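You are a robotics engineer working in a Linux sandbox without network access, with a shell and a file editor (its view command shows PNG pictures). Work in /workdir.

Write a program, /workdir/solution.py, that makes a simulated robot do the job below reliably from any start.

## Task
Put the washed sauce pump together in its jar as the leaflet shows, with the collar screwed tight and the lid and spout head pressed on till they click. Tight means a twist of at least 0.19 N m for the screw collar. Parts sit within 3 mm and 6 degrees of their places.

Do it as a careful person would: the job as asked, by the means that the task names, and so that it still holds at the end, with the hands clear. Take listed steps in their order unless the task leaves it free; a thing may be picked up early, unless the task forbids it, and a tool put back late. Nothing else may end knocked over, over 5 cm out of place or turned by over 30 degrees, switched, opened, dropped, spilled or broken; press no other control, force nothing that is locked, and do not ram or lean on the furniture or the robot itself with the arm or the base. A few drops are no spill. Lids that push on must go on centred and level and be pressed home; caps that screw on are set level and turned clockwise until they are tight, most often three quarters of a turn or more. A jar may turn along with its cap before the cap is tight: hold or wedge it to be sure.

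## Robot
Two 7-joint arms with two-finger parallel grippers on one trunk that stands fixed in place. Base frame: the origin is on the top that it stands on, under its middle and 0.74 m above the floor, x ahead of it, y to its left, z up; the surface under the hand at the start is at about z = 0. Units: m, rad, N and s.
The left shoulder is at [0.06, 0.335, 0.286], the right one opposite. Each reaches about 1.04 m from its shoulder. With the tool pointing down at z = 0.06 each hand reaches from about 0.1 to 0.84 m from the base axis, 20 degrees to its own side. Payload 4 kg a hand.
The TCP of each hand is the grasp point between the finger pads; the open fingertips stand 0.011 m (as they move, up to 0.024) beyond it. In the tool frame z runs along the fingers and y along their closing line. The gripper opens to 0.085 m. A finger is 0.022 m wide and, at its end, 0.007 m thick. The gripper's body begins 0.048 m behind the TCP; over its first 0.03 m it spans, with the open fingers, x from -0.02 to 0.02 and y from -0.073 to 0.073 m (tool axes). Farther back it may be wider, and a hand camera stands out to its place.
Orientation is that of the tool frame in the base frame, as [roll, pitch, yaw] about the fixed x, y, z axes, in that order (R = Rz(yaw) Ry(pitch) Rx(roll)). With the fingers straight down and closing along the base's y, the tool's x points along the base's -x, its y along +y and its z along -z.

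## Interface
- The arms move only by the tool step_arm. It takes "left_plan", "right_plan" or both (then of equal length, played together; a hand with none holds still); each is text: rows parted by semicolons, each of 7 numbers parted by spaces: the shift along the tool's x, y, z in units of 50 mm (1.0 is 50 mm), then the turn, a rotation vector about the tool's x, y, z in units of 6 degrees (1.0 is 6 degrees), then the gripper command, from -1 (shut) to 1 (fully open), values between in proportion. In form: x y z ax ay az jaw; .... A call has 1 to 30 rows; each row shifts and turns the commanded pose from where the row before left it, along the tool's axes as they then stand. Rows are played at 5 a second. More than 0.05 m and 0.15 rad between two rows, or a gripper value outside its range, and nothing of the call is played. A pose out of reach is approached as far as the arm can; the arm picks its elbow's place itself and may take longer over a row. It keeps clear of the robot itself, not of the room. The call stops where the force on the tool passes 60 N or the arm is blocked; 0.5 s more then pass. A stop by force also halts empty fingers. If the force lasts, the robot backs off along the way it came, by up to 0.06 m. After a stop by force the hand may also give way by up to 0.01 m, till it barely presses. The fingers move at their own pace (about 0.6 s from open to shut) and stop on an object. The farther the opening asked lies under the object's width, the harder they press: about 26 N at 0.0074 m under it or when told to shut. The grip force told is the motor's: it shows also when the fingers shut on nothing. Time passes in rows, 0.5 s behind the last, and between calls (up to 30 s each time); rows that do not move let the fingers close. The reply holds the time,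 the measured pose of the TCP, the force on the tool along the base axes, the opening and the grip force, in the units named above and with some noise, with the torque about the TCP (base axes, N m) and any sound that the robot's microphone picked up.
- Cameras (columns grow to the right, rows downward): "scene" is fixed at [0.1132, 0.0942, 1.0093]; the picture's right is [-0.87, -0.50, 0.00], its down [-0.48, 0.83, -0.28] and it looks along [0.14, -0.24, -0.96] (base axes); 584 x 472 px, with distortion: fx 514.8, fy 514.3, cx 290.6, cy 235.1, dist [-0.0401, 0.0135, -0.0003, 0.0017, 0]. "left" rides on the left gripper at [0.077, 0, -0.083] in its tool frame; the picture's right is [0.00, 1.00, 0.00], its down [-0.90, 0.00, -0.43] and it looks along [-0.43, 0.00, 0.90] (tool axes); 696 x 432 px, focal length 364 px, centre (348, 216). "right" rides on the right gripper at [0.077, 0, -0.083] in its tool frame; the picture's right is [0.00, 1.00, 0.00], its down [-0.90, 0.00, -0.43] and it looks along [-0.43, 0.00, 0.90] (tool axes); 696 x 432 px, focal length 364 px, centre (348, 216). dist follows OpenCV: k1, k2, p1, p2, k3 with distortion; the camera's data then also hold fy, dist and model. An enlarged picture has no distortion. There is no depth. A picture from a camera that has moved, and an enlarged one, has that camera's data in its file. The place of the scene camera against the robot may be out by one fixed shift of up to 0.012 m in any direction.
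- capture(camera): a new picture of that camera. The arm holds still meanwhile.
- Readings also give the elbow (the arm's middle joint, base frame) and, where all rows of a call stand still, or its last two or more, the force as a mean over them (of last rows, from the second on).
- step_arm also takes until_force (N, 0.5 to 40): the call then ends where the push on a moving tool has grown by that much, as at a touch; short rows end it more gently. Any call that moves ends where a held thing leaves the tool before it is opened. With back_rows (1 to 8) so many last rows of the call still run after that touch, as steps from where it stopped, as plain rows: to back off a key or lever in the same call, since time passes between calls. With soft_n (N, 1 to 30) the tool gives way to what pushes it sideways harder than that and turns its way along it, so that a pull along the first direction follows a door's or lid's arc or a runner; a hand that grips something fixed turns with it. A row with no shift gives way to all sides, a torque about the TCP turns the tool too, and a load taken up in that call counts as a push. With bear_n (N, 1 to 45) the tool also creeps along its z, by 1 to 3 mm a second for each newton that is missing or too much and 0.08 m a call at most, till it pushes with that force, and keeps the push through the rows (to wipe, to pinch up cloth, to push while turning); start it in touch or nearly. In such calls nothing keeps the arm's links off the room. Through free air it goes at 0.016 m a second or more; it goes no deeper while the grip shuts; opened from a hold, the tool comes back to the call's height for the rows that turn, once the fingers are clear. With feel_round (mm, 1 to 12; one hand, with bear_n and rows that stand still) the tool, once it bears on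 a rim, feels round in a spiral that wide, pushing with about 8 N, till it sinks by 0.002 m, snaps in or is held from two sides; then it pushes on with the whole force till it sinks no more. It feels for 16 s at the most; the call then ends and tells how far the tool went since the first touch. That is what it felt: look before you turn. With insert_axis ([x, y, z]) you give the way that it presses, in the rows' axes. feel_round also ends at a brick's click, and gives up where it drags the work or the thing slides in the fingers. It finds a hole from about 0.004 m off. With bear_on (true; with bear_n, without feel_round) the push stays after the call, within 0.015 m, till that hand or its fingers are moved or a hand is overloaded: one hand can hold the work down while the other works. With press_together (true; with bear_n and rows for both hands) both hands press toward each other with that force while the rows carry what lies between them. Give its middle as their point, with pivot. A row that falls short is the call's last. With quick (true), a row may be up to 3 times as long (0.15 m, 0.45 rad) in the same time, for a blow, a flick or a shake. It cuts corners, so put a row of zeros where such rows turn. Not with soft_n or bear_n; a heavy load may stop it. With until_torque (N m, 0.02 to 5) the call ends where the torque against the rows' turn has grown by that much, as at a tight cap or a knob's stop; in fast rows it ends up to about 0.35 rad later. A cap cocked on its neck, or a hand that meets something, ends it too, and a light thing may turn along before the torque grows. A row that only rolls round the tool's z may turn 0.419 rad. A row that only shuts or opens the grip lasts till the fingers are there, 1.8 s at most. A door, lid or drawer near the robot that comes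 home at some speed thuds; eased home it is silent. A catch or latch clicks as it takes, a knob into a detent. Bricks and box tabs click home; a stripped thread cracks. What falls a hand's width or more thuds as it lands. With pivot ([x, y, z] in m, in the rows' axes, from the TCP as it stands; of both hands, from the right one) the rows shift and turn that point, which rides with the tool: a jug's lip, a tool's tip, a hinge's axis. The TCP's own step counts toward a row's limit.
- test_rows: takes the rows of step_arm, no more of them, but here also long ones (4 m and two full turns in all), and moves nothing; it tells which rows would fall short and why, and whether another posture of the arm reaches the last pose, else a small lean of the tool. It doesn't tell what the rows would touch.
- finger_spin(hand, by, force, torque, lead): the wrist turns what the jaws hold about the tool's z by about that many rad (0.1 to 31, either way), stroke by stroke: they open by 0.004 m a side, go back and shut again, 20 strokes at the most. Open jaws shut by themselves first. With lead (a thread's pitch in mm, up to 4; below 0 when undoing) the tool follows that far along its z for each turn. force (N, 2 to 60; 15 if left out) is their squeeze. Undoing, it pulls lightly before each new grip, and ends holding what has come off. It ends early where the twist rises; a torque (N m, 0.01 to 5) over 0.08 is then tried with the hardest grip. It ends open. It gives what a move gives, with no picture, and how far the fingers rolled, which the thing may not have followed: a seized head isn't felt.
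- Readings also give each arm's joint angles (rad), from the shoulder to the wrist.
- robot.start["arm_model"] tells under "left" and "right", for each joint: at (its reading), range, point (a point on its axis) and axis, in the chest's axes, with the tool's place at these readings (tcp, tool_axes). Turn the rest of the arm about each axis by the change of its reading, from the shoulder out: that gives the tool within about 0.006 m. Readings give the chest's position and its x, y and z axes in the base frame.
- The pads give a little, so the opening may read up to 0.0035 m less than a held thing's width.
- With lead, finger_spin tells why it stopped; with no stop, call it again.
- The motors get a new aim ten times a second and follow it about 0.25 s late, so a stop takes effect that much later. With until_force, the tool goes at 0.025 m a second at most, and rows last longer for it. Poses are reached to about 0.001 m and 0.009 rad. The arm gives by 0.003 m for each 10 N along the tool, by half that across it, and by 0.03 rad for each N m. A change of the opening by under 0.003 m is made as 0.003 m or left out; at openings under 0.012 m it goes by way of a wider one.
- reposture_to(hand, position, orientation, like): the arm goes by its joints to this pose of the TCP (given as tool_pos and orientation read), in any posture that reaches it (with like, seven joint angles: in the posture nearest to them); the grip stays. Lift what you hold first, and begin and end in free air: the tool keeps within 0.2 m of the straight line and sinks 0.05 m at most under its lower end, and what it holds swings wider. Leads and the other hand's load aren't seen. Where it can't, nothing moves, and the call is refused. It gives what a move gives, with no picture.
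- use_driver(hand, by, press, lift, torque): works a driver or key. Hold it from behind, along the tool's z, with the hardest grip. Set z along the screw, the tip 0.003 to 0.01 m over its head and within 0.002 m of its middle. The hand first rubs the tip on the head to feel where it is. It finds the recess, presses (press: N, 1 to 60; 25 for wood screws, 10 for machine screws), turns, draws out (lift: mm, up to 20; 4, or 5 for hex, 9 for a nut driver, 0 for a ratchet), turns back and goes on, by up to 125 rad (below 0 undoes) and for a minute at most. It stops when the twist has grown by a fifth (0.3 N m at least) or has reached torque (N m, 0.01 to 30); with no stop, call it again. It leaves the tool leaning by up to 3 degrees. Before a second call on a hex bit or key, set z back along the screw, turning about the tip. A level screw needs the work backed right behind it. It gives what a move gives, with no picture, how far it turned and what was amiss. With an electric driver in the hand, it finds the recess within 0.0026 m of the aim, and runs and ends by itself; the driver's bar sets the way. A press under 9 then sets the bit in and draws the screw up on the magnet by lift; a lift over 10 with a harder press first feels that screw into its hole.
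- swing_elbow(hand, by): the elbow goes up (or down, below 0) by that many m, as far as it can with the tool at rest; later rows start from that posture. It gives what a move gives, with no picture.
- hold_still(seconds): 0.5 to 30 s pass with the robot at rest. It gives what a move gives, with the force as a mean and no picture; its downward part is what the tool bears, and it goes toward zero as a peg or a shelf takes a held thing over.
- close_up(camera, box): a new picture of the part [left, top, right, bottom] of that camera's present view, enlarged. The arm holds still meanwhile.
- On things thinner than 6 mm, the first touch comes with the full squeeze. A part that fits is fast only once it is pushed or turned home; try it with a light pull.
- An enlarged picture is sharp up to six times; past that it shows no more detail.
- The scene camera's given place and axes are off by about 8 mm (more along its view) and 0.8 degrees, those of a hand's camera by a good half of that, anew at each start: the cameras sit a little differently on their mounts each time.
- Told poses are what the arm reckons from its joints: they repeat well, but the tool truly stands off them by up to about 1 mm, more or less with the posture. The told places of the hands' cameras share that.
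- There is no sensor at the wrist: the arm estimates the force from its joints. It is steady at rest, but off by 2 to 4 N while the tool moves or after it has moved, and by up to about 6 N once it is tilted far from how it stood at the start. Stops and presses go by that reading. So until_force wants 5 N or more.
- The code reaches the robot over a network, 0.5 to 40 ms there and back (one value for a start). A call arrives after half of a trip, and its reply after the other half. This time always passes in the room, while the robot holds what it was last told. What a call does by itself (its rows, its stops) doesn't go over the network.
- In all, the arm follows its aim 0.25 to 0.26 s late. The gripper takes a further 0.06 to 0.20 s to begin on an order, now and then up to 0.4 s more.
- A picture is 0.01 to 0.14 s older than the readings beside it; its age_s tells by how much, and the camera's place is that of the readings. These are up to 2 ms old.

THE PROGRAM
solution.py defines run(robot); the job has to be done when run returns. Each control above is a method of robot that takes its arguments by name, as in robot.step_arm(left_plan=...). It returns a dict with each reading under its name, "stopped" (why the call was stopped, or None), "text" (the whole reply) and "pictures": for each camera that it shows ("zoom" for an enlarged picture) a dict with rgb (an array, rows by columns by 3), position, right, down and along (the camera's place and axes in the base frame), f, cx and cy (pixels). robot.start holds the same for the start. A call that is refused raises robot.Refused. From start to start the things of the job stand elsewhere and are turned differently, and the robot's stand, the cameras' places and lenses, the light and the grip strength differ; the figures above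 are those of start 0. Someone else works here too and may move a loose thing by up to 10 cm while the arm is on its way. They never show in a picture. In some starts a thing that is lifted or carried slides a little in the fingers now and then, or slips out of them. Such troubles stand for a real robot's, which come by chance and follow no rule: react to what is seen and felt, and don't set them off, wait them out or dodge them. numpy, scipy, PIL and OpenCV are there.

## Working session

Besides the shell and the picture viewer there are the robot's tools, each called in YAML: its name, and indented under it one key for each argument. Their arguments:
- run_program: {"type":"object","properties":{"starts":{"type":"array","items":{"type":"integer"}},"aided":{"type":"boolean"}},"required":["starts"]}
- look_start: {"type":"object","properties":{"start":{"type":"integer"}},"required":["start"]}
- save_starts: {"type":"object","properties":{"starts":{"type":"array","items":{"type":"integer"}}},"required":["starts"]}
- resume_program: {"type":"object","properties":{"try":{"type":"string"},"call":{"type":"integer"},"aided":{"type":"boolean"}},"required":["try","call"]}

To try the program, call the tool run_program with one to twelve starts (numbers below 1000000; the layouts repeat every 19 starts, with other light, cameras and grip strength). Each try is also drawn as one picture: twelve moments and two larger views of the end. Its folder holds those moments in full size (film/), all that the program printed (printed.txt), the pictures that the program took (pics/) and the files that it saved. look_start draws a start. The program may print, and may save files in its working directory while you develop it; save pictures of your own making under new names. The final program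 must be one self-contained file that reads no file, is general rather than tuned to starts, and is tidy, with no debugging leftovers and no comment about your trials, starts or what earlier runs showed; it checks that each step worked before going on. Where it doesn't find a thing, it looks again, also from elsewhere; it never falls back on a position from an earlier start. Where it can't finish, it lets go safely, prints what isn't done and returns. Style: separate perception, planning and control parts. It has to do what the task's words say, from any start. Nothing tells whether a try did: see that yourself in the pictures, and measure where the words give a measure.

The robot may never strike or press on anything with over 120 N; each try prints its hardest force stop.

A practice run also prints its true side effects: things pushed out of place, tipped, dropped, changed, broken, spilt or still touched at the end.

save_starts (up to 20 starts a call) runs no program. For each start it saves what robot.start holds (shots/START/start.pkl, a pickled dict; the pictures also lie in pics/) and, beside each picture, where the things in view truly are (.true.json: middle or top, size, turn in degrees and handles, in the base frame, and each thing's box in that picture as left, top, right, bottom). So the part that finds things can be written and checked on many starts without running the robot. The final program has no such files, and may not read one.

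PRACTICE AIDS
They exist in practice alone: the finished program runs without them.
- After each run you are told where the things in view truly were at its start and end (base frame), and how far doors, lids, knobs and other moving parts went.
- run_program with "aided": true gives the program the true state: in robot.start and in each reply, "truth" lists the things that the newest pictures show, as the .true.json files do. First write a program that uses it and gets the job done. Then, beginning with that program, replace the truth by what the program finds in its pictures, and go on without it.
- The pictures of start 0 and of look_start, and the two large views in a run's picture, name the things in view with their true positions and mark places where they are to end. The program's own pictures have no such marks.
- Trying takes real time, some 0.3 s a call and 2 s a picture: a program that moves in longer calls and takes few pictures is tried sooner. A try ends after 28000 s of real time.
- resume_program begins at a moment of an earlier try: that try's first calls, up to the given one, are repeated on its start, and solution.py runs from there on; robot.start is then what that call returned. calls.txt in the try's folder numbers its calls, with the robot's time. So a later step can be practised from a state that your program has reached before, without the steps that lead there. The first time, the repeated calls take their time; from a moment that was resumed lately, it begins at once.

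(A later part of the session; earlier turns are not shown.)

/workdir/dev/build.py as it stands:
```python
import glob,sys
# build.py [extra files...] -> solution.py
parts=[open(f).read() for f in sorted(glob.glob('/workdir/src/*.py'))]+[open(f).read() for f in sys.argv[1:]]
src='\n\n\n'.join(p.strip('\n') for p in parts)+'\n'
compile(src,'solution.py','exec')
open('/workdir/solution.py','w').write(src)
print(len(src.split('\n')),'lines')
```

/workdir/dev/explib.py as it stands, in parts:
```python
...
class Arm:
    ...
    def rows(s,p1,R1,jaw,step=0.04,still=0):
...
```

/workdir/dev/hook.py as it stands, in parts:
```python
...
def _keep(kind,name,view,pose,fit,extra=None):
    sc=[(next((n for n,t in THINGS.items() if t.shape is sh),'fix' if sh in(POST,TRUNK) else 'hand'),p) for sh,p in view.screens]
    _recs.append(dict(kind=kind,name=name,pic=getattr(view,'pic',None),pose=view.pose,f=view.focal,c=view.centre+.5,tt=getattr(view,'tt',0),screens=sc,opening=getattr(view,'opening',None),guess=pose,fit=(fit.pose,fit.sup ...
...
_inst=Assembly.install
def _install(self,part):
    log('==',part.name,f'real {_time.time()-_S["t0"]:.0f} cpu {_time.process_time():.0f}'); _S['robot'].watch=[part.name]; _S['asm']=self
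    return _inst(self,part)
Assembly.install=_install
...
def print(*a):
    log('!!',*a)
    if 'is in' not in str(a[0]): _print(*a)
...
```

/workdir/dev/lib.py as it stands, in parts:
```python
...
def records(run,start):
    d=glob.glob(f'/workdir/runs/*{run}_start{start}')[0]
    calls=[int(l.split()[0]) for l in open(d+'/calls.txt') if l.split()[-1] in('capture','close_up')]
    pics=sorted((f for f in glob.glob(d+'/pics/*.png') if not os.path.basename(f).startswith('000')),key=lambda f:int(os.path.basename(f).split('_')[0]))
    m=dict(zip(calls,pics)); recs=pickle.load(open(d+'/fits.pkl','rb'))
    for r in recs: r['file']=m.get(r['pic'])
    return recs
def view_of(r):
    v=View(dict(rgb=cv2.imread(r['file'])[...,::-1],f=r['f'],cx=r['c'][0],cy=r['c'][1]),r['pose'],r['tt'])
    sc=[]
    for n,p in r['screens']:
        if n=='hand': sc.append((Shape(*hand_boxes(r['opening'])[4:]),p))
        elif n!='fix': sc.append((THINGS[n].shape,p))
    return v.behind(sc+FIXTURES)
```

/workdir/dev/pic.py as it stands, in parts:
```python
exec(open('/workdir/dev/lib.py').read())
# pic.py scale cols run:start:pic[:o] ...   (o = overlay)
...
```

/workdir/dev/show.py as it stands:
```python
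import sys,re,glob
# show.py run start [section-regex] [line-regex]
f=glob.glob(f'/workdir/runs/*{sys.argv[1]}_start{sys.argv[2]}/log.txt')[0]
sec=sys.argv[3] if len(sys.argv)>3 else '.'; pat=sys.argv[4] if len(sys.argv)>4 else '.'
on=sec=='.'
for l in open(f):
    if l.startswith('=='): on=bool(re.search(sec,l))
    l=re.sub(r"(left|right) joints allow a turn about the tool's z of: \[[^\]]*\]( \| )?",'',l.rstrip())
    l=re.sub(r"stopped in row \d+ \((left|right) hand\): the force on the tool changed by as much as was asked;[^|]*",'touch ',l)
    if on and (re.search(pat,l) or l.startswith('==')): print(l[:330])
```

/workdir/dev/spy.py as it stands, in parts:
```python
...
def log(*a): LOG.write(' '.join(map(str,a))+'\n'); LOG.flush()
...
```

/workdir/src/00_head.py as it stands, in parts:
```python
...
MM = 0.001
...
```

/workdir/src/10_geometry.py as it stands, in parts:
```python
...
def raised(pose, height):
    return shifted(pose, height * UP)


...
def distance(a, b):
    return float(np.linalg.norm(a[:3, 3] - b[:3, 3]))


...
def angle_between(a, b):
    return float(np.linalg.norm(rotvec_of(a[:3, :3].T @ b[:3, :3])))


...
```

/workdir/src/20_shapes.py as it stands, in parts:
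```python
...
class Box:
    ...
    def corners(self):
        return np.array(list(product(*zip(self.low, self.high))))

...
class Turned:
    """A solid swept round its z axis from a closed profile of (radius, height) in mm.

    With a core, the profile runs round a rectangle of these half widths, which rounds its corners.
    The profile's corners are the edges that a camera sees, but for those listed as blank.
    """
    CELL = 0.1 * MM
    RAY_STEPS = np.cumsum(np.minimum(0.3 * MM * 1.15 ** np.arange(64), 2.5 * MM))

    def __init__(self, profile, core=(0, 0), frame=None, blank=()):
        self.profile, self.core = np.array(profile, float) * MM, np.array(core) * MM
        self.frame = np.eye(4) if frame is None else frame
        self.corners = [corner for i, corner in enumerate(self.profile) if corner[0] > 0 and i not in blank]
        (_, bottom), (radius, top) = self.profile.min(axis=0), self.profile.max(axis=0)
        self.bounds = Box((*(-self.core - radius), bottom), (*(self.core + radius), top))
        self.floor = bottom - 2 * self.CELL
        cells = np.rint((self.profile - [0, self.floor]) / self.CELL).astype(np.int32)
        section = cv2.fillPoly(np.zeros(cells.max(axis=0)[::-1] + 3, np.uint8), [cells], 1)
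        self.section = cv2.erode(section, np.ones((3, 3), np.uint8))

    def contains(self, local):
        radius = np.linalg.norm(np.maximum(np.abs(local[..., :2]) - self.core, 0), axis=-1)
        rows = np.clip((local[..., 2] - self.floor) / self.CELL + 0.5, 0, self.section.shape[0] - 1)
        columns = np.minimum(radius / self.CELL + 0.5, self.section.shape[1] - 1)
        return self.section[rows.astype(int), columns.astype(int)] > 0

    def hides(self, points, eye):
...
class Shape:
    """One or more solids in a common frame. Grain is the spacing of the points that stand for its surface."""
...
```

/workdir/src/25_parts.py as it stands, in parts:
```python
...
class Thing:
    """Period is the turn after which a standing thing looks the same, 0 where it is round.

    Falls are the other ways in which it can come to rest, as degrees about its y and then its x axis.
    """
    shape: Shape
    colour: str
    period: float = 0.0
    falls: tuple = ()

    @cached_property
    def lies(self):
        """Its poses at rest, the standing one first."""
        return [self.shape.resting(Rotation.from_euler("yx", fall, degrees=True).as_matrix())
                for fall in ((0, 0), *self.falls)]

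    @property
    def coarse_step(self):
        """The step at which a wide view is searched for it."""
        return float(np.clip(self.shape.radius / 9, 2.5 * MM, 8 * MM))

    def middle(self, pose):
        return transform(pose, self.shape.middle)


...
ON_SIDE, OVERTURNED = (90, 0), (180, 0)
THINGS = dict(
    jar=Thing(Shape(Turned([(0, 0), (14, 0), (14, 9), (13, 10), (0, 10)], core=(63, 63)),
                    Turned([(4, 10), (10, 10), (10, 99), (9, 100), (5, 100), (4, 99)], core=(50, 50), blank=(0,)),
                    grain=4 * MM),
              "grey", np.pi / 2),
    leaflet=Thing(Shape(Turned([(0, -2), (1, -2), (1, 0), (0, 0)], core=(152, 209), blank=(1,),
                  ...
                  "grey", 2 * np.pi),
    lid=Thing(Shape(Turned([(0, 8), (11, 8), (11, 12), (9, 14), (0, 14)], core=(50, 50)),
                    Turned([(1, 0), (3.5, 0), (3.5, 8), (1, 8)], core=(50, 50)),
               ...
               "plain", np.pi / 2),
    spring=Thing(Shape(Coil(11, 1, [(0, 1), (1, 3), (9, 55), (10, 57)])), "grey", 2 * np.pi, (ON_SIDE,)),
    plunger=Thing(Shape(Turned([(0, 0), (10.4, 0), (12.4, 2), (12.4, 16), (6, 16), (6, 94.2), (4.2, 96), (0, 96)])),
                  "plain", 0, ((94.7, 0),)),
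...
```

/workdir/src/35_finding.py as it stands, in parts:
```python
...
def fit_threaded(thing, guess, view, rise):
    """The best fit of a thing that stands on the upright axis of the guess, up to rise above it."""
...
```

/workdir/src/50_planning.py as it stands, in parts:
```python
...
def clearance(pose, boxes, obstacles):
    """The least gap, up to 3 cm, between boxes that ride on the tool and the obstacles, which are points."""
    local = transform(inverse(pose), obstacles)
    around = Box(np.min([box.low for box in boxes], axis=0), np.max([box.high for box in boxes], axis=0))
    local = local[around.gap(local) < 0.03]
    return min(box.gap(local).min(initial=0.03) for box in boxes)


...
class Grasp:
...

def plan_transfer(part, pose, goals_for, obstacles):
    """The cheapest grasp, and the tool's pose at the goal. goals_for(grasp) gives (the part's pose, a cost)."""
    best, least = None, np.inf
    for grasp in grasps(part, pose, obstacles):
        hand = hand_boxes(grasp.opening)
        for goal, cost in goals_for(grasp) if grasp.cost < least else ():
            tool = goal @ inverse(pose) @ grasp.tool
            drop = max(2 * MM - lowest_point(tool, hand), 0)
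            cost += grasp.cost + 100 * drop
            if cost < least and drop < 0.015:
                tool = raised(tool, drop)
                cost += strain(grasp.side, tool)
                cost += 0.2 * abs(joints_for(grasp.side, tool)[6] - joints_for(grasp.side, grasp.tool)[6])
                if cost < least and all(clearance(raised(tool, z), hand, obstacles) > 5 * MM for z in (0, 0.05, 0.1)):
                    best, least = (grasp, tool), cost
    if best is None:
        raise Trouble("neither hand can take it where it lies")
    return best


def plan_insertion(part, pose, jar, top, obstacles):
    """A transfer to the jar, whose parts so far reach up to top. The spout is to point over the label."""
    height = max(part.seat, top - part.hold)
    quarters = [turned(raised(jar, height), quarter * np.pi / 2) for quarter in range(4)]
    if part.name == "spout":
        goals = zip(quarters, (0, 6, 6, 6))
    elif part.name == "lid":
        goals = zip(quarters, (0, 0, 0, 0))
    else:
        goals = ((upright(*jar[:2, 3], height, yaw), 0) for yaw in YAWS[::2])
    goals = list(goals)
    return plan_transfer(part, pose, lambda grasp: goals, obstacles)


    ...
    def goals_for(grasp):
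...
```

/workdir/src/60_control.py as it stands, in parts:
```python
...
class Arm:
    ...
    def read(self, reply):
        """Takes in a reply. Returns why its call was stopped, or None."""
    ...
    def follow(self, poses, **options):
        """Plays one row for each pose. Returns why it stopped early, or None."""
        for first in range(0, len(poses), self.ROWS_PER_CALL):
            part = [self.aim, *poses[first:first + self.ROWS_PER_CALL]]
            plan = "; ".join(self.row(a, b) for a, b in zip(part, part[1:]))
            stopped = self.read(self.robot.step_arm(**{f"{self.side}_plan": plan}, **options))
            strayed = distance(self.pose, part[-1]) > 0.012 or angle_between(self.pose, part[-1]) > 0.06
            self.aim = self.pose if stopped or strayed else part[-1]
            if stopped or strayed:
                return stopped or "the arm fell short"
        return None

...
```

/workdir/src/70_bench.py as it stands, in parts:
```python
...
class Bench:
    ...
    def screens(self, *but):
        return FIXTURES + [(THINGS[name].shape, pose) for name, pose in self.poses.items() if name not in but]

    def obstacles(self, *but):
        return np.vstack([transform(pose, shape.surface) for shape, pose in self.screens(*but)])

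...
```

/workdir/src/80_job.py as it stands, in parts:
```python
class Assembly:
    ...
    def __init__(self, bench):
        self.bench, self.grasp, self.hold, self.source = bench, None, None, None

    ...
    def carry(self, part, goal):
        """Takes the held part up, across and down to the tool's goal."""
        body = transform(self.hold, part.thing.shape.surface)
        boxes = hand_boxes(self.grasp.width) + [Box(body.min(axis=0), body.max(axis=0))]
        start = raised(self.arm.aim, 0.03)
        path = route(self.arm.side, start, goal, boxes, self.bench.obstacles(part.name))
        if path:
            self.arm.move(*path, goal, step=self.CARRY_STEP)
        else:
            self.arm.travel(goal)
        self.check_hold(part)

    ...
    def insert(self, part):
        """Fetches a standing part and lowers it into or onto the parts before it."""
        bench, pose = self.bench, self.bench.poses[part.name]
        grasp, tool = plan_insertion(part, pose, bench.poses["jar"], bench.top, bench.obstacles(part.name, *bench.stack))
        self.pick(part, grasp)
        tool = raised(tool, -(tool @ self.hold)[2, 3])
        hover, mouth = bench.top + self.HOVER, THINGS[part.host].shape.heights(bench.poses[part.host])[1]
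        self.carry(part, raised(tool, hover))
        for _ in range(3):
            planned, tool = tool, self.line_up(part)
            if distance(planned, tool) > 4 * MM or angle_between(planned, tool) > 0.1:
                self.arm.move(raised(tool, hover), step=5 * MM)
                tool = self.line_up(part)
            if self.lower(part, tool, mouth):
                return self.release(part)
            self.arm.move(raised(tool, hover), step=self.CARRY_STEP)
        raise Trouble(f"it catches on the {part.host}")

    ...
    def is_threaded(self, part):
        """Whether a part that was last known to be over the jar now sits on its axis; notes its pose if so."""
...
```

View /workdir/v/ov.png

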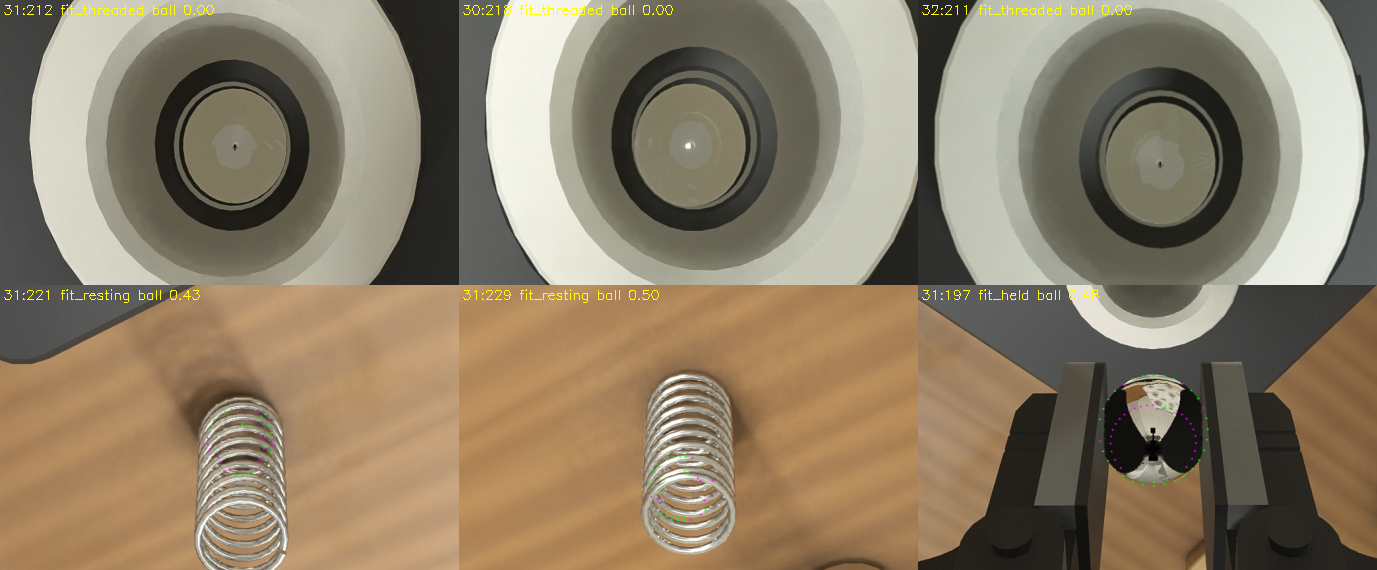

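```bash
cd /workdir && cat runs/*/log.txt runs/*/printed.txt 2>/dev/null | grep -o -E '(out of reach|fell short|fall short|commanded pose)[^|]*' | sed -E 's/[0-9.]+/N/g' | cut -c1-200 | sort | uniq -c | sort -rn | head; grep -h 'out of reach' runs/*/log.txt | head -3 | cut -c1-600
```

```text
    124 commanded pose now lies on the row's line, as far along as the tool got
     75 commanded pose now lies on the row's line, as far along as the tool got left joints allow a turn about the tool's z of: [N, -N] 
     49 commanded pose now lies on the row's line, as far along as the tool got right joints allow a turn about the tool's z of: [N, -N] 
     13 commanded pose is now the measured one
      7 commanded pose is now the measured one left joints allow a turn about the tool's z of: [N, -N] 
      2 out of reach, approached as far as the arm can: row N (row N: joint N, N at its end (N is at the shoulder); short by N m and N rad)']
      2 out of reach, approached as far as the arm can: row N (row N: joint N, N at its end (N is at the shoulder); short by N m and N rad) 
      2 fell shortN Not put in: ball, spring, plunger, bush, collar, ring, spoutN
      2 fell short
      1 fall short: row N, N, N, N (row N: joint N at its end (N is at the shoulder); short by N m and N rad; no clear posture reaches the last pose from here; it does with the tool turned by [-N, N, N] rad a
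 right t 25.6 p [ 0.3985 -0.1197  0.16  ] err mm [-1.5  0.3  0. ] mrad [   4.   -2. -630.] F [ 0.  -1.9  1.6] T [ 0.19 -0.05 -0.06] w 0.0852 0.0 rt 0.4  ['right hand out of reach, approached as far as the arm can: row 2 (row 2: joint 6, 7 at its end (1 is at the shoulder); short by 0.001 m and 0.052 rad)']
 right t 26.4 p [ 0.3974 -0.1195  0.1602] err mm [-2.6  0.5  0.2] mrad [    3.    -6. -1329.] F [ 0.2 -2.   1. ] T [ 0.24  0.01 -0.06] w 0.0852 0.1 rt 0.2  ['right hand out of reach, approached as far as the arm can: row 1 (row 1: joint 6, 7 at its end (1 is at the shoulder); short by 0.001 m and 0.105 rad)']
  183 step l t373.5 p 446.2 113.2 272.6 F 0.6 0.2 1.2 Tz 0.000 w 38.0 g 30  spout:430 86 250 y-35 t0  left hand out of reach, approached as far as the arm can: row 15 (row 15: joint 6, 7 at its end (1 is at the shoulder); short by 0.004 m and 0.052 rad) | left joints allow a turn about the tool's z of: [6.283, 0.0]
```

```bash
cd /workdir && python3 - <<'E'
import re
def sub(f,old,new,cnt=1):
    s=open(f).read(); assert old in s,(f,old); open(f,'w').write(s.replace(old,new)) 
sub('src/20_shapes.py','''    With a core, the profile runs round a rectangle of these half widths, which rounds its corners.
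''','''    With a core, the profile runs round a rectangle of these half widths, which rounds its corners,
    and hole is the radius of a bore through that rectangle.
''')
sub('src/20_shapes.py','''    def __init__(self, profile, core=(0, 0), frame=None, blank=()):
        self.profile, self.core = np.array(profile, float) * MM, np.array(core) * MM
''','''    def __init__(self, profile, core=(0, 0), hole=0, frame=None, blank=()):
        self.profile, self.core, self.hole = np.array(profile, float) * MM, np.array(core) * MM, hole * MM
''')
sub('src/20_shapes.py','''        return self.section[rows.astype(int), columns.astype(int)] > 0
''','''        inside = self.section[rows.astype(int), columns.astype(int)] > 0
        return inside & (np.hypot(local[..., 0], local[..., 1]) > self.hole) if self.hole else inside
''')
sub('src/25_parts.py','''(9, 14), (0, 14)], core=(50, 50)),''','''(9, 14), (0, 14)], core=(50, 50), hole=16.3),''')
sub('src/25_parts.py','''    falls: tuple = ()
''','''    falls: tuple = ()
    bulk: Shape = None
''')
sub('src/25_parts.py','''    Falls are the other ways in which it can come to rest, as degrees about its y and then its x axis.
''','''    Falls are the other ways in which it can come to rest, as degrees about its y and then its x axis.
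    Bulk stands in for the shape, as a screen in front of other things, where that has gaps.
''')
sub('src/25_parts.py','''"grey", 2 * np.pi, (ON_SIDE,)),
    plunger''','''"grey", 2 * np.pi, (ON_SIDE,),
                 bulk=Shape(Turned([(10, 0), (12, 0), (12, 58), (10, 58)]))),
    plunger''')
sub('src/70_bench.py','''[(THINGS[name].shape, pose) for name, pose in self.poses.items() if name not in but]''','''[(THINGS[name].bulk or THINGS[name].shape, pose) for name, pose in self.poses.items()
                           if name not in but]''')
sub('dev/hook.py','if t.shape is sh)','if t.shape is sh or t.bulk is sh)')
sub('dev/lib.py','sc.append((THINGS[n].shape,p))','sc.append((THINGS[n].bulk or THINGS[n].shape,p))')
# obstacles
sub('src/50_planning.py','''def plan_transfer(part, pose, goals_for, obstacles):
    """The cheapest grasp, and the tool's pose at the goal. goals_for(grasp) gives (the part's pose, a cost)."""''','''def plan_transfer(part, pose, goals_for, obstacles, lift=0.0):
    """The cheapest grasp, and the tool's pose at the goal. goals_for(grasp) gives (the part's pose, a cost).

    The hand has to be free from lift above the goal upwards.
    """''')
sub('src/50_planning.py','''                if cost < least and all(clearance(raised(tool, z), hand, obstacles) > 5 * MM for z in (0, 0.05, 0.1)):''','''                if cost < least and all(clearance(raised(tool, lift + height), hand, obstacles) > 5 * MM
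                                        for height in (0, 0.05, 0.1)):''')
sub('src/50_planning.py','''    return plan_transfer(part, pose, lambda grasp: goals, obstacles)''','''    return plan_transfer(part, pose, lambda grasp: goals, obstacles, lift=0.02)''')
sub('src/80_job.py','''bench.obstacles(part.name, *bench.stack))''','''bench.obstacles(part.name))''')
sub('src/60_control.py','''            stopped = self.read(self.robot.step_arm(**{f"{self.side}_plan": plan}, **options))
            strayed = distance(self.pose, part[-1]) > 0.012 or angle_between(self.pose, part[-1]) > 0.06
            self.aim = self.pose if stopped or strayed else part[-1]
            if stopped or strayed:
                return stopped or "the arm fell short"
''','''            reply = self.robot.step_arm(**{f"{self.side}_plan": plan}, **options)
            stopped = self.read(reply) or ("it is out of reach" if "out of reach" in reply["text"] else None)
            self.aim = self.pose if stopped else part[-1]
            if stopped or distance(self.pose, self.aim) > 0.012:
                return stopped or "the arm is held back"
''')
s=open('dev/hook.py').read()
s=s.replace("    return _inst(self,part)","""    if part.name=='ball' and EMPTY_LOOK:
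        keep=self.bench.poses.get('ball'); self.bench.poses['ball']=self.bench.poses['barrel']; log('EMPTY',self.is_threaded(part)); self.bench.poses['ball']=keep
    return _inst(self,part)""").replace("_S={}","_S={}; EMPTY_LOOK=True")
open('dev/hook.py','w').write(s)
E
export OMP_NUM_THREADS=1; cat dev/t15.py | head -30; python3 - <<'E'
exec(open('/workdir/dev/lib.py').read())
for s,p in((31,212),(30,218),(32,211)):
    r=[r for r in records('017',s) if r['pic']==p][0]; v=view_of(r); print(fit_threaded(THINGS['ball'],r['guess'],v,*r['extra']).support)
E
```

```text
from lib import *
# planner over all layouts, from the truth
def truth(s):
    T={}
    for c in('left','right','scene'):
        for t in json.load(open(f'/workdir/shots/{s}/pics/000_{c}.true.json'))['things']: T[NAMES[t['name']]]=true_pose(t)
    return T
if __name__=='__main__':
  print([[round(leeway(s,p),2) for p in lookouts(s,True)] for s in SIDES])
  for s in map(int,sys.argv[1:]):
    T=truth(s); B=Bench.__new__(Bench); B.poses=dict(T); B.stack=['jar']; out=[]; t0=time.time()
    for p in PARTS:
        if p.name not in T: continue
        try:
            g,tool=plan_insertion(p,B.poses[p.name],T['jar'],B.top,B.obstacles(p.name,*B.stack))
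            hold=inverse(g.tool)@B.poses[p.name]; body=transform(hold,p.thing.shape.surface)
            goal=raised(tool,B.top+.05-(tool@hold)[2,3]); path=route(g.side,raised(g.tool,.03),goal,hand_boxes(g.width)+[Box(body.min(0),body.max(0))],B.obstacles(p.name))
            out.append(f"{p.name[:3]} {g.side[0]}{np.arccos(-g.tool[2,2]):.1f} c{g.cost:.1f} n{len(path) if path else None}")
        except Trouble as e: out.append(p.name+' FAIL')
        B.poses[p.name]=raised(T['jar'],p.seat-p.thread); B.stack.append(p.name)
    print(s,len(T),[len(calibration_poses(x,T['jar'])) for x in SIDES],' | '.join(out),f'{time.time()-t0:.0f}s')
0.5073657879170327
0.5288746738905398
0.37711550410373124
```

```bash
cd /workdir && sed -i 's/B.obstacles(p.name,\*B.stack)/B.obstacles(p.name)/' dev/t15.py && export OMP_NUM_THREADS=1 && (cd dev && python3 t15.py 0 1 2 3 4 5 6 7 8 9 > ../v/a.txt & cd dev && python3 t15.py 10 11 12 13 14 15 16 17 18 > ../v/b.txt; wait); cat v/a.txt v/b.txt | grep -v float | cut -c1-230; python3 dev/build.py dev/spy.py dev/hook.py
```

```text
0 12 [8, 8] lid l0.0 c0.0 n17 | bar r0.0 c0.0 n20 | bal r0.0 c0.2 n11 | spr r0.0 c0.0 n12 | plu l0.0 c0.8 n20 | bus r0.4 c1.5 n27 | col l0.0 c0.0 n25 | rin r0.0 c0.0 n14 | spo l0.0 c0.0 n16 10s
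1 11 [8, 8] lid l0.0 c0.3 n14 | bar r0.0 c0.0 n21 | bal l0.0 c0.5 n20 | spr l0.0 c0.1 n15 | plu r0.0 c0.0 n21 | bus r0.0 c0.0 n19 | col l0.0 c0.0 n15 | spo l0.0 c0.1 n23 10s
2 12 [8, 8] lid r0.0 c0.6 n19 | bar l0.0 c0.0 n11 | bal r0.0 c0.0 n26 | spr r0.0 c0.0 n14 | plu r0.0 c0.0 n14 | bus r0.0 c0.0 n12 | col l0.0 c0.0 n20 | rin r0.0 c0.3 n28 | spo l0.2 c0.7 n28 10s
3 12 [8, 8] lid r0.0 c0.5 n14 | bar r0.0 c0.0 n24 | bal l0.0 c0.0 n13 | spr l0.0 c0.9 n20 | plu r0.0 c0.0 n30 | bus r0.0 c0.0 n14 | col l0.0 c0.0 n26 | rin r0.0 c0.0 n17 | spo l0.0 c0.0 n18 10s
4 12 [8, 8] lid r0.0 c0.8 n16 | bar l0.0 c0.3 n15 | bal l0.0 c0.7 n24 | spr l0.0 c0.1 n15 | plu r0.0 c0.0 n22 | bus l0.0 c0.3 n20 | col l0.0 c0.0 n17 | rin r0.0 c0.0 n28 | spo l0.0 c0.0 n28 10s
5 12 [8, 8] lid l0.0 c0.3 n16 | bar r0.0 c0.0 n19 | bal r0.0 c0.0 n27 | spr r0.0 c0.0 n21 | plu l0.0 c0.7 n27 | bus l0.0 c0.3 n20 | col l0.0 c0.0 n18 | rin l0.0 c0.1 n16 | spo l0.4 c1.2 n25 10s
6 12 [8, 8] lid l0.0 c0.4 n14 | bar r0.0 c0.0 n30 | bal l0.2 c0.8 n17 | spr r0.0 c0.0 n25 | plu l0.0 c0.2 n14 | bus r0.0 c0.0 n18 | col l0.0 c0.0 n21 | rin l0.0 c0.2 n21 | spo l0.0 c0.1 n15 11s
7 11 [8, 8] lid r0.0 c0.5 n16 | bar r0.0 c0.0 n14 | bal r0.4 c1.3 n19 | spr l0.0 c0.0 n14 | plu r0.0 c0.5 n12 | bus r0.0 c0.3 n21 | col r0.0 c0.0 n12 | rin r0.0 c0.0 n20 | spo l0.0 c0.3 n22 10s
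8 12 [8, 8] lid r0.0 c0.7 n17 | bar r0.0 c0.0 n12 | bal r0.2 c0.8 n30 | spr r0.0 c0.4 n20 | plu r0.0 c0.0 n18 | bus r0.0 c0.1 n24 | col l0.5 c1.6 n27 | rin r0.2 c0.8 n29 | spo l0.0 c0.0 n28 7s
9 11 [8, 8] lid r0.0 c0.4 n18 | bar r0.0 c0.0 n18 | bal r0.0 c0.3 n27 | spr l0.0 c0.0 n13 | plu l0.0 c0.8 n26 | col l0.0 c0.0 n19 | rin l0.0 c0.0 n18 | spo l0.0 c0.0 n27 9s
10 12 [8, 8] lid r0.0 c0.5 n17 | bar r0.4 c1.5 nNone | bal r0.0 c0.0 n30 | spr r0.0 c0.0 n26 | plu r0.0 c0.0 n14 | bus r0.2 c0.8 n18 | col l0.4 c1.4 n24 | rin r0.0 c0.0 n13 | spo l0.0 c0.0 n14 8s
11 12 [8, 8] lid l0.4 c1.1 n17 | bar r0.0 c0.0 n22 | bal r0.0 c0.4 n23 | spr l0.0 c0.7 n22 | plu r0.0 c0.0 n25 | bus l0.0 c0.2 n18 | col l0.0 c0.0 n19 | rin l0.0 c0.0 n20 | spo l0.0 c0.1 n15 10s
12 12 [8, 6] lid l0.4 c1.2 n21 | bar r0.0 c0.0 n33 | bal r0.0 c0.0 n29 | spr l0.0 c0.0 n11 | plu r0.0 c0.0 n22 | bus r0.0 c0.0 n17 | col l0.0 c0.4 n24 | rin r0.0 c0.0 n15 | spo l0.2 c0.8 n34 11s
13 12 [8, 6] lid l0.0 c0.1 n15 | bar r0.0 c0.0 n18 | bal l0.0 c0.1 n12 | spr l0.0 c0.0 n14 | plu r0.0 c0.0 n22 | bus l0.0 c0.6 n26 | col l0.4 c1.3 n26 | rin r0.0 c0.0 n21 | spo l0.0 c0.0 n22 9s
14 12 [8, 8] lid l0.0 c0.3 n17 | bar r0.0 c0.0 n13 | bal r0.2 c1.0 n24 | spr r0.0 c0.0 n13 | plu r0.0 c0.1 n17 | bus r0.0 c0.0 n24 | col l0.0 c0.0 n28 | rin r0.0 c0.0 n28 | spo l0.0 c0.0 n19 9s
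15 12 [8, 8] lid l0.0 c0.0 n24 | bar r0.0 c0.0 n12 | bal r0.2 c0.8 n24 | spr r0.0 c0.1 n26 | plu r0.0 c0.0 n22 | bus r0.0 c0.0 n16 | col r0.0 c0.8 n16 | rin l0.0 c0.5 n17 | spo l0.0 c0.1 n24 10s
16 12 [8, 8] lid l0.0 c0.0 n26 | bar l0.0 c0.0 n20 | bal r0.0 c0.0 n20 | spr l0.0 c0.0 n12 | plu l0.0 c0.4 n19 | bus r0.4 c1.2 n30 | col l0.0 c0.4 n17 | rin r0.0 c0.0 n24 | spo r0.0 c0.6 n19 10s
17 12 [8, 8] lid l0.0 c0.0 n18 | bar l0.0 c0.1 n15 | bal r0.0 c0.6 n11 | spr r0.0 c0.0 n34 | plu l0.0 c0.1 n11 | bus l0.0 c0.2 n19 | col l0.0 c0.0 n13 | rin l0.0 c0.0 n12 | spo l0.4 c1.2 n21 11s
18 11 [8, 8] lid r0.0 c0.1 n16 | bar r0.0 c0.0 n21 | bal r0.0 c0.0 n32 | spr r0.0 c0.0 n25 | plu r0.0 c0.0 n14 | bus l0.2 c1.6 n19 | col l0.0 c0.5 n15 | rin r0.2 c0.9 n21 | spo r0.0 c0.4 n20 9s
1725 lines
```

run_program:
  starts: [30,31,32]
  aided: true

```text
start 30: the program ran to its end; ended at 1181 s after 688 calls; force stops 0; side effects: none; picture: runs/018_start30/film.png
truly, at the start (base frame, m): sauce jar middle [0.205, 0.094, 0.05], turned 9.0 degrees; pump barrel middle [0.326, -0.196, 0.061], turned -163.0 degrees; valve ball middle [0.425, -0.14, 0.009], turned -142.0 degrees; pump spring middle [0.095, -0.201, 0.029], turned -164.0 degrees; pump plunger middle [0.4, -0.204, 0.048], turned -77.0 degrees; guide bush middle [0.396, -0.052, 0.009], turned -80.0 degrees; portion ring middle [0.467, 0.027, 0.008], turned 123.0 degrees; jar lid middle [0.243, 0.316, 0.017], turned 160.0 degrees; screw collar middle [0.437, 0.205, 0.018], turned 78.0 degrees; spout head middle [0.38, 0.081, 0.016], turned -33.0 degrees; leaflet middle [0.638, 0.055, 0.133], turned -90.0 degrees; ball rest middle [0.259, -0.085, 0.01], turned -90.0 degrees
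truly, at the end (base frame, m): sauce jar middle [0.205, 0.097, 0.05], turned 10.0 degrees; pump plunger middle [0.205, 0.097, 0.146], turned -18.0 degrees; portion ring middle [0.205, 0.096, 0.158], turned 91.0 degrees; jar lid middle [0.205, 0.097, 0.109], turned 100.0 degrees; screw collar middle [0.205, 0.097, 0.132], turned 51.0 degrees; spout head middle [0.212, 0.062, 0.196], turned 10.0 degrees
lid: stopped in row 6 (left hand): the held thing left the tool; the commanded pose is now the measured one

start 31: the program ran to its end; ended at 2355 s after 1316 calls; force stops 0; side effects: none; picture: runs/018_start31/film.png
truly, at the start (base frame, m): sauce jar middle [0.457, 0.086, 0.05], turned -3.0 degrees; pump barrel middle [0.385, -0.377, 0.061], turned 55.0 degrees; valve ball middle [0.448, -0.327, 0.009], turned 109.0 degrees; pump spring middle [0.319, 0.141, 0.029], turned -136.0 degrees; pump plunger middle [0.293, -0.173, 0.048], turned 34.0 degrees; guide bush middle [0.383, -0.134, 0.009], turned -9.0 degrees; portion ring middle [0.474, -0.116, 0.008], turned -107.0 degrees; jar lid middle [0.232, 0.274, 0.017], turned -3.0 degrees; screw collar middle [0.307, 0.388, 0.018], turned -167.0 degrees; spout head middle [0.397, 0.241, 0.016], turned -141.0 degrees; ball rest middle [0.309, -0.085, 0.01], turned -90.0 degrees; leaflet middle [0.665, 0.047, 0.133], turned -88.0 degrees
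truly, at the end (base frame, m): sauce jar middle [0.457, 0.086, 0.05], turned -3.0 degrees; pump spring middle [0.543, 0.255, 0.012], turned 18.0 degrees; pump plunger middle [0.458, 0.087, 0.088], turned 22.0 degrees; guide bush middle [0.458, 0.086, 0.137], turned -4.0 degrees; portion ring middle [0.474, -0.113, 0.008], turned -107.0 degrees; jar lid middle [0.457, 0.086, 0.109], turned -4.0 degrees; screw collar middle [0.457, 0.086, 0.132], turned 169.0 degrees; spout head middle [0.397, 0.241, 0.016], turned -141.0 degrees
spring: it catches on the barrel
spring: it catches on the barrel
spring: it catches on the barrel
spring: it catches on the barrel
spring: it catches on the barrel
spring: stopped in row 1 (left hand): the held thing left the tool; the commanded pose is now the measured one
bush: the plunger is not where it was
bush: the plunger is not where it was
bush: the plunger is not where it was
bush: the plunger is not where it was
bush: the plunger is not where it was
bush: the plunger is not where it was
bush: it is no longer where it was seen
bush: the plunger is not where it was
bush: the plunger is not where it was
ring: the plunger is not where it was
ring: the plunger is not where it was
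ring: the plunger is not where it was
ring: the plunger is not where it was
ring: the plunger is not where it was
ring: the plunger is not where it was
ring: the plunger is not where it was
ring: the plunger is not where it was
ring: the plunger is not where it was
ring: the plunger is not where it was
ring: it is no longer where it was seen
ring: it is no longer where it was seen
Stopped: the ring would not go in. Not put in: ring, spout.

start 32: the program ran to its end; ended at 1009 s after 515 calls; force stops 0; side effects: none; picture: runs/018_start32/film.png
truly, at the start (base frame, m): sauce jar middle [0.421, 0.108, 0.05], turned -24.0 degrees; pump barrel middle [0.545, -0.114, 0.061], turned 156.0 degrees; valve ball middle [0.511, 0.245, 0.009], turned 27.0 degrees; pump spring middle [0.232, 0.082, 0.029], turned 15.0 degrees; pump plunger middle [0.53, -0.181, 0.048], turned -174.0 degrees; guide bush middle [0.202, -0.192, 0.009], turned 73.0 degrees; portion ring middle [0.395, -0.182, 0.008], turned -153.0 degrees; jar lid middle [0.345, 0.299, 0.017], turned -87.0 degrees; screw collar middle [0.211, 0.404, 0.018], turned -10.0 degrees; spout head middle [0.399, 0.436, 0.016], turned -132.0 degrees; ball rest middle [0.309, -0.035, 0.01], turned -90.0 degrees; leaflet middle [0.651, 0.202, 0.133], turned -86.0 degrees
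truly, at the end (base frame, m): sauce jar middle [0.421, 0.108, 0.05], turned -24.0 degrees; portion ring middle [0.423, 0.107, 0.158], turned -101.0 degrees; jar lid middle [0.421, 0.108, 0.109], turned -114.0 degrees; screw collar middle [0.421, 0.108, 0.132], turned -61.0 degrees; spout head middle [0.407, 0.075, 0.196], turned -25.0 degrees
plunger: stopped in row 6 (right hand): the held thing left the tool; the commanded pose is now the measured one
ring: it is no longer where it was seen
```

```bash
cd /workdir && python3 dev/show.py 018 32 'ball|spring|plunger|bush' 'F [fp]|!!|\*\*|STOP|heard|EMPTY' | cut -c1-170; python3 dev/show.py 018 32 'collar' | grep -v 'F rate' | cut -c1-170 | tail -52
```

```text
== ball real 221 cpu 55
   F fit_threaded ball pic 181 sup 0.56 d 0.4 0.2 9.4 err -89.4 -138.0 29.4 tilt 0.5/0 cpu 0.1
EMPTY True
   F fit_resting ball pic 186 sup 0.74 d 0.0 0.0 -0.0 err 0.5 -0.2 -0.1 tilt 0.0/0 cpu 0.0
   F plan_insertion ball left pitch 0.00/0.00 cost 0.07 open 0.038 to [0.4211 0.1068 0.1623] cpu 1.3
   F fit_resting ball pic 192 sup 0.73 d -0.8 0.1 -0.1 err -0.3 -0.1 -0.2 tilt 0.0/0 cpu 0.1
   F fit_resting ball pic 195 sup 0.60 d 0.0 0.5 -0.1 err -0.3 0.4 -0.3 tilt 0.0/0 cpu 0.1
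   F fit_held ball pic 201 sup 0.52 d 0.1 0.9 -0.9 err -0.3 0.9 -0.7 tilt 11.8/1 cpu 0.1
   F fit_resting barrel pic 202 sup 0.88 d -0.7 -1.0 0.4 err 0.8 -0.7 2.0 tilt 0.4/0 cpu 0.1
  210 step l t456.1 p 421.3 107.9 163.3 F -0.1 -0.7 0.1 Tz 0.240 w 38.5 g 0  ball:421 107 29 y41 t29  head pan, tilt: [0.356, 1.098] | heard: thud
   F fit_threaded ball pic 216 sup 0.50 d -1.0 -0.4 4.0 err -0.9 -0.7 4.0 tilt 0.3/29 cpu 0.1
!! The ball is in.
== spring real 246 cpu 57
   F fit_resting spring pic 220 sup 0.71 d 1.6 -1.8 0.0 err -0.0 1.0 0.0 tilt 0.0/0 cpu 0.1
   F plan_insertion spring left pitch 0.00/0.00 cost 0.02 open 0.044 to [0.4211 0.1068 0.162 ] cpu 1.2
   F fit_resting spring pic 226 sup 0.71 d -1.1 0.2 0.2 err -1.1 1.2 0.2 tilt 0.0/0 cpu 0.2
   F fit_resting spring pic 229 sup 0.57 d 0.8 -0.2 -0.1 err -0.3 1.1 0.1 tilt 0.1/0 cpu 0.2
   F fit_held spring pic 235 sup 0.51 d -0.1 -0.2 0.0 err -0.1 1.1 0.1 tilt 0.2/0 cpu 0.2
   F fit_resting barrel pic 236 sup 0.87 d -0.2 -1.2 0.4 err 1.3 -0.9 2.0 tilt 0.4/0 cpu 0.1
      ** moved ball [0.421, 0.107, 0.029] 41.0 29 -> [0.422, 0.108, 0.029] 41.0 31
      ** moved ball [0.422, 0.108, 0.029] 41.0 31 -> [0.422, 0.107, 0.029] 41.0 26
   F fit_threaded spring pic 250 sup 0.59 d 1.1 -1.2 -0.1 err 0.2 -2.4 -0.1 tilt 0.2/0 cpu 0.3
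!! The spring is in.
== plunger real 272 cpu 60
   F fit_resting plunger pic 255 sup 0.84 d 0.2 -0.1 0.0 err 0.2 -0.9 0.0 tilt 0.1/0 cpu 0.1
   F plan_insertion plunger right pitch 0.00/0.00 cost 0.01 open 0.032 to [0.4211 0.1068 0.2007] cpu 1.0
   F fit_resting plunger pic 261 sup 0.79 d 0.4 0.6 0.1 err 0.5 -0.4 0.1 tilt 0.1/0 cpu 0.1
   F fit_resting plunger pic 264 sup 0.77 d 0.0 0.2 0.0 err 0.5 -0.2 0.1 tilt 0.1/0 cpu 0.1
  268 step r t539.9 p 529.9 -181.9 182.8 F 0.3 1.9 -0.7 Tz -0.040 w 0.0 g 18  plunger:531 -181 48 y-178 t0 STOP stopped in row 6 (right hand): the held thing left the too
!! plunger: stopped in row 6 (right hand): the held thing left the tool; the commanded pose is now the measured one
   F fit_resting lid pic 274 sup 0.80 d -0.9 -0.4 -0.3 err -0.2 -0.9 -0.7 tilt 0.0/0 dyaw -0.5 cpu 0.3
   F fit_resting plunger pic 278 sup 0.07 d 9.3 -15.4 0.0 err 8.4 -15.8 79.4 tilt 0.1/0 cpu 0.1
   F fit_resting plunger pic 282 sup 0.81 d -0.1 0.0 0.0 err 0.7 -0.4 0.0 tilt 0.0/0 cpu 0.1
   F plan_insertion plunger right pitch 0.00/0.00 cost 0.01 open 0.032 to [0.4202 0.1064 0.2007] cpu 1.0
   F fit_resting plunger pic 288 sup 0.80 d 0.0 0.4 0.0 err 0.7 -0.1 0.0 tilt 0.0/0 cpu 0.1
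   F fit_resting plunger pic 291 sup 0.76 d 0.1 0.0 -0.1 err 0.8 -0.1 -0.0 tilt 0.0/0 cpu 0.1
   F fit_held plunger pic 298 sup 0.66 d 0.2 -0.3 -0.1 err 0.0 0.2 0.3 tilt 0.2/0 cpu 0.2
   F fit_resting barrel pic 299 sup 0.85 d 1.3 -0.2 0.4 err 0.9 0.7 2.0 tilt 0.4/0 cpu 0.1
   F fit_threaded plunger pic 313 sup 0.77 d 1.5 1.1 -0.1 err -0.3 -0.5 -0.1 tilt 0.1/0 cpu 0.1
!! The plunger is in.
== bush real 319 cpu 67
   F fit_resting bush pic 317 sup 0.91 d 0.0 0.1 0.1 err 1.0 -0.1 -0.4 tilt 0.0/0 cpu 0.1
   F plan_insertion bush left pitch 0.00/0.00 cost 0.58 open 0.061 to [0.4202 0.1064 0.2165] cpu 1.0
   F fit_resting bush pic 324 sup 0.87 d -0.7 1.0 0.0 err 0.3 0.9 -0.4 tilt 0.0/0 cpu 0.1
   F fit_resting bush pic 327 sup 0.87 d 0.5 -0.2 -0.1 err 0.8 0.7 -0.4 tilt 0.1/0 cpu 0.1
   F fit_held bush pic 334 sup 0.70 d 0.2 1.1 -0.5 err -0.1 0.9 -0.9 tilt 0.1/0 cpu 0.2
   F fit_resting plunger pic 335 sup 0.80 d -0.6 0.3 0.1 err -0.9 -0.3 -0.0 tilt 0.2/0 cpu 0.1
   F fit_threaded bush pic 349 sup 0.82 d 1.1 1.0 0.7 err 0.3 0.4 0.2 tilt 0.4/0 cpu 0.1
!! The bush is in.
  358 hold l t680.5 p 213.6 406.0 92.6 F 0.4 -1.7 0.8 Tz -0.040 w 76.0 g 0  collar:211 404 18 y-10 t0  head pan, tilt: [0.356, 1.098]
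   F fit_resting collar pic 359 sup 0.81 d -0.5 0.1 -0.1 err -1.1 -0.2 -0.1 tilt 0.1/0 cpu 0.1
  360 step l t683.4 p 212.9 405.7 42.5 F 1.4 -0.9 1.0 Tz -0.020 w 76.0 g 0 {'until_force': 10} collar:211 404 18 y-10 t0  head pan, tilt: [0.356, 1.098]
  361 hold l t684.4 p 213.2 405.8 42.7 F 1.4 -0.9 1.0 Tz -0.010 w 76.0 g 0  collar:211 404 18 y-10 t0  head pan, tilt: [0.356, 1.098]
   F fit_resting collar pic 362 sup 0.86 d -0.2 -0.1 0.3 err -1.3 -0.2 0.2 tilt 0.3/0 cpu 0.1
  363 step l t685.3 p 213.1 405.8 42.6 F 1.4 -1.0 1.0 Tz -0.020 w 76.0 g 0  collar:211 404 18 y-10 t0  head pan, tilt: [0.356, 1.098]
  364 step l t687.2 p 213.1 405.8 42.6 F 1.3 -0.8 1.1 Tz -0.020 w 57.6 g 23  collar:210 404 18 y-10 t0  head pan, tilt: [0.356, 1.098]
  365 hold l t688.3 p 213.1 405.8 42.6 F 1.4 -0.9 1.1 Tz -0.030 w 57.6 g 23  collar:210 404 18 y-10 t0  head pan, tilt: [0.356, 1.098]
  366 step l t694.8 p 322.2 248.1 286.5 F 0.0 -0.7 0.5 Tz -0.110 w 57.6 g 22  collar:319 248 262 y-40 t0  head pan, tilt: [0.356, 1.098]
  367 step l t698.0 p 423.7 104.2 286.8 F 1.2 -0.5 -1.0 Tz -0.010 w 57.6 g 23  collar:421 105 263 y-67 t0  head pan, tilt: [0.356, 1.098]
  368 hold l t699.0 p 423.6 104.4 287.0 F 1.1 -0.5 -0.9 Tz 0.000 w 57.6 g 23  collar:421 106 263 y-67 t0  head pan, tilt: [0.356, 1.098]
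   F fit_held collar pic 369 sup 0.74 d 0.1 0.4 -0.1 err -0.7 0.6 -0.5 tilt 0.3/0 cpu 0.2
   F fit_resting lid pic 370 sup 0.91 d 0.1 0.3 0.2 err -0.1 -0.6 -0.1 tilt 0.2/0 dyaw -0.5 cpu 0.3
  371 step l t701.0 p 424.8 105.1 251.3 F 1.0 -0.1 -0.3 Tz 0.090 w 57.6 g 23  collar:422 107 227 y-67 t0  head pan, tilt: [0.356, 1.098]
  372 step l t704.8 p 424.1 105.2 171.3 F 1.0 -0.4 0.1 Tz 0.180 w 57.6 g 22 {'until_force': 8} collar:422 107 147 y-67 t0  head pan, tilt: [0.356, 1.098]
  373 hold l t705.8 p 424.2 105.3 171.6 F 1.0 -0.3 0.1 Tz 0.210 w 57.6 g 22  collar:422 107 148 y-67 t0  head pan, tilt: [0.356, 1.098]
  374 step l t706.5 p 424.2 105.3 172.6 F 1.2 -0.4 0.8 Tz 0.040 w 57.6 g 23  collar:422 107 149 y-67 t1  head pan, tilt: [0.356, 1.098]
  375 hold l t707.6 p 424.3 105.3 172.5 F 1.2 -0.3 0.9 Tz 0.030 w 57.6 g 23  collar:422 107 148 y-67 t1  head pan, tilt: [0.356, 1.098]
  376 step l t708.3 p 424.3 105.4 171.2 F 1.8 -0.9 0.0 Tz 0.070 w 57.6 g 22  collar:421 107 147 y-67 t0  head pan, tilt: [0.356, 1.098]
  377 step l t709.7 p 424.3 106.4 165.9 F 2.0 1.6 2.1 Tz 0.200 w 57.6 g 23 {'until_force': 8} collar:421 108 141 y-66 t0 STOP touch head pan, tilt: [0.356, 1.098]
  378 step l t711.5 p 424.6 105.5 165.8 F 2.7 -0.1 1.3 Tz 0.030 w 76.0 g 0  collar:421 108 141 y-66 t0  head pan, tilt: [0.356, 1.098]
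  379 step l t712.6 p 424.0 104.8 210.2 F 1.9 -0.8 0.3 Tz -0.150 w 76.0 g 0  collar:421 108 141 y-66 t0  head pan, tilt: [0.356, 1.098]
  380 step l t714.1 p 423.8 104.9 320.0 F 1.6 -0.9 -0.3 Tz 0.030 w 75.6 g 0  collar:421 108 141 y-66 t0  head pan, tilt: [0.356, 1.098]
  381 repo l t716.1 p 419.8 106.0 320.5 F 0.1 -2.1 0.2 Tz -0.070 w 76.0 g 0  collar:421 108 141 y-66 t0  head pan, tilt: [0.356, 1.098]
  382 step l t717.2 p 420.5 106.7 247.9 F -0.7 -2.4 0.2 Tz 0.230 w 75.6 g 0  collar:421 108 141 y-66 t0  head pan, tilt: [0.356, 1.098]
  383 hold l t718.3 p 420.2 106.6 248.6 F -0.5 -2.2 0.1 Tz 0.180 w 76.0 g 0  collar:421 108 141 y-66 t0  head pan, tilt: [0.356, 1.098]
   F fit_threaded collar pic 384 sup 0.71 d 1.0 1.3 9.9 err 0.3 -0.1 0.9 tilt 0.2/0 cpu 0.2
  385 step l t720.0 p 420.2 106.6 248.6 F -0.5 -2.3 0.1 Tz 0.190 w 71.6 g 0  collar:421 108 141 y-66 t0  head pan, tilt: [0.356, 1.098]
  386 step l t721.2 p 420.2 106.3 320.1 F -0.3 -1.0 -0.5 Tz -0.020 w 72.0 g 0  collar:421 108 141 y-66 t0  head pan, tilt: [0.356, 1.098]
  387 repo l t722.7 p 421.5 107.8 319.9 F -0.2 -0.8 -0.1 Tz 0.010 w 72.0 g 0  collar:421 108 141 y-66 t0  head pan, tilt: [0.356, 1.098]
  388 step l t724.0 p 421.7 107.8 214.0 F 0.1 -0.7 0.5 Tz -0.040 w 71.6 g 0  collar:421 108 141 y-66 t0  head pan, tilt: [0.356, 1.098]
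  389 step l t726.5 p 421.6 108.1 163.7 F 1.0 -1.3 1.2 Tz 0.000 w 71.6 g 0 {'until_force': 10} collar:421 108 141 y-66 t0  head pan, tilt: [0.356, 1.098]
  390 hold l t727.6 p 421.6 108.1 164.2 F 1.0 -1.3 1.3 Tz 0.010 w 71.6 g 0  collar:421 108 141 y-66 t0  head pan, tilt: [0.356, 1.098]
  391 step l t728.6 p 420.1 108.2 164.1 F 0.1 -1.2 0.7 Tz 0.060 w 71.6 g 0  collar:421 108 141 y-66 t0  head pan, tilt: [0.356, 1.098]
  392 hold l t729.6 p 420.5 108.0 163.8 F 0.1 -1.8 0.1 Tz 0.150 w 72.0 g 0  collar:421 108 141 y-66 t0  head pan, tilt: [0.356, 1.098]
  393 step l t730.4 p 421.3 108.3 164.0 F 0.5 -1.9 0.2 Tz 0.050 w 72.0 g 0  collar:421 108 141 y-66 t0  head pan, tilt: [0.356, 1.098]
  394 fing l t794.0 p 421.1 107.9 157.6 F 0.1 0.1 0.5 Tz 0.070 w 71.3 g 0 {'by': 20, 'force': 20, 'torque': 0.25, 'lead': 3.0} collar:421 108 133 y75 t0  head pan, tilt: 
  395 fing l t819.2 p 420.7 107.6 156.7 F -0.3 -0.3 -0.4 Tz -0.150 w 71.6 g 0 {'by': 20, 'force': 20, 'torque': 0.25, 'lead': 3.0} collar:421 108 132 y-60 t0 STOP the twi
  396 step l t821.6 p 420.8 107.5 156.8 F -0.4 -0.3 0.4 Tz -0.030 w 71.3 g 0  collar:421 108 132 y-60 t0  head pan, tilt: [0.356, 1.098]
  397 step l t823.3 p 420.8 107.5 157.0 F -0.4 -0.2 0.6 Tz -0.020 w 56.9 g 23  collar:421 108 132 y-60 t0  head pan, tilt: [0.356, 1.098]
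  398 step l t824.6 p 420.8 107.5 157.0 F -0.5 -0.4 0.5 Tz 0.210 w 56.9 g 23  collar:421 108 132 y-60 t0  head pan, tilt: [0.356, 1.098]
  399 step l t826.0 p 420.9 107.7 157.0 F 0.2 0.7 0.2 Tz 0.330 w 56.5 g 22  collar:421 108 132 y-60 t0  head pan, tilt: [0.356, 1.098]
  400 step l t827.3 p 420.8 107.4 157.1 F -0.4 -1.0 -0.5 Tz 0.210 w 56.5 g 22  collar:421 108 132 y-60 t0  head pan, tilt: [0.356, 1.098]
  401 step l t828.6 p 420.8 107.4 157.1 F -0.2 -0.6 -0.8 Tz 0.290 w 56.5 g 21  collar:421 108 132 y-61 t0  head pan, tilt: [0.356, 1.098]
  402 step l t830.6 p 420.8 107.4 157.0 F 0.4 -0.2 -0.9 Tz -0.010 w 72.4 g 0  collar:421 108 132 y-61 t0  head pan, tilt: [0.356, 1.098]
  403 step l t831.9 p 421.1 108.0 207.1 F 0.5 -0.2 1.1 Tz 0.180 w 72.4 g 0  collar:421 108 132 y-61 t0  head pan, tilt: [0.356, 1.098]
  404 step l t833.2 p 421.2 107.7 320.4 F 0.2 -1.4 -1.5 Tz -0.040 w 72.4 g 0  collar:421 108 132 y-61 t0  head pan, tilt: [0.356, 1.098]
  405 repo l t835.8 p 420.2 107.1 320.1 F -0.8 -0.6 0.0 Tz -0.070 w 72.4 g 0  collar:421 108 132 y-61 t0  head pan, tilt: [0.356, 1.098]
  406 step l t836.9 p 420.4 106.7 249.8 F 1.2 -1.2 0.1 Tz -0.020 w 72.4 g 0  collar:421 108 132 y-61 t0  head pan, tilt: [0.356, 1.098]
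  407 hold l t837.9 p 420.4 106.7 249.7 F 1.3 -1.3 -0.2 Tz -0.010 w 72.4 g 0  collar:421 108 132 y-61 t0  head pan, tilt: [0.356, 1.098]
   F fit_threaded collar pic 408 sup 0.58 d 1.2 1.3 1.0 err 0.4 -0.1 1.0 tilt 0.3/0 cpu 0.1
!! The collar is in.
```

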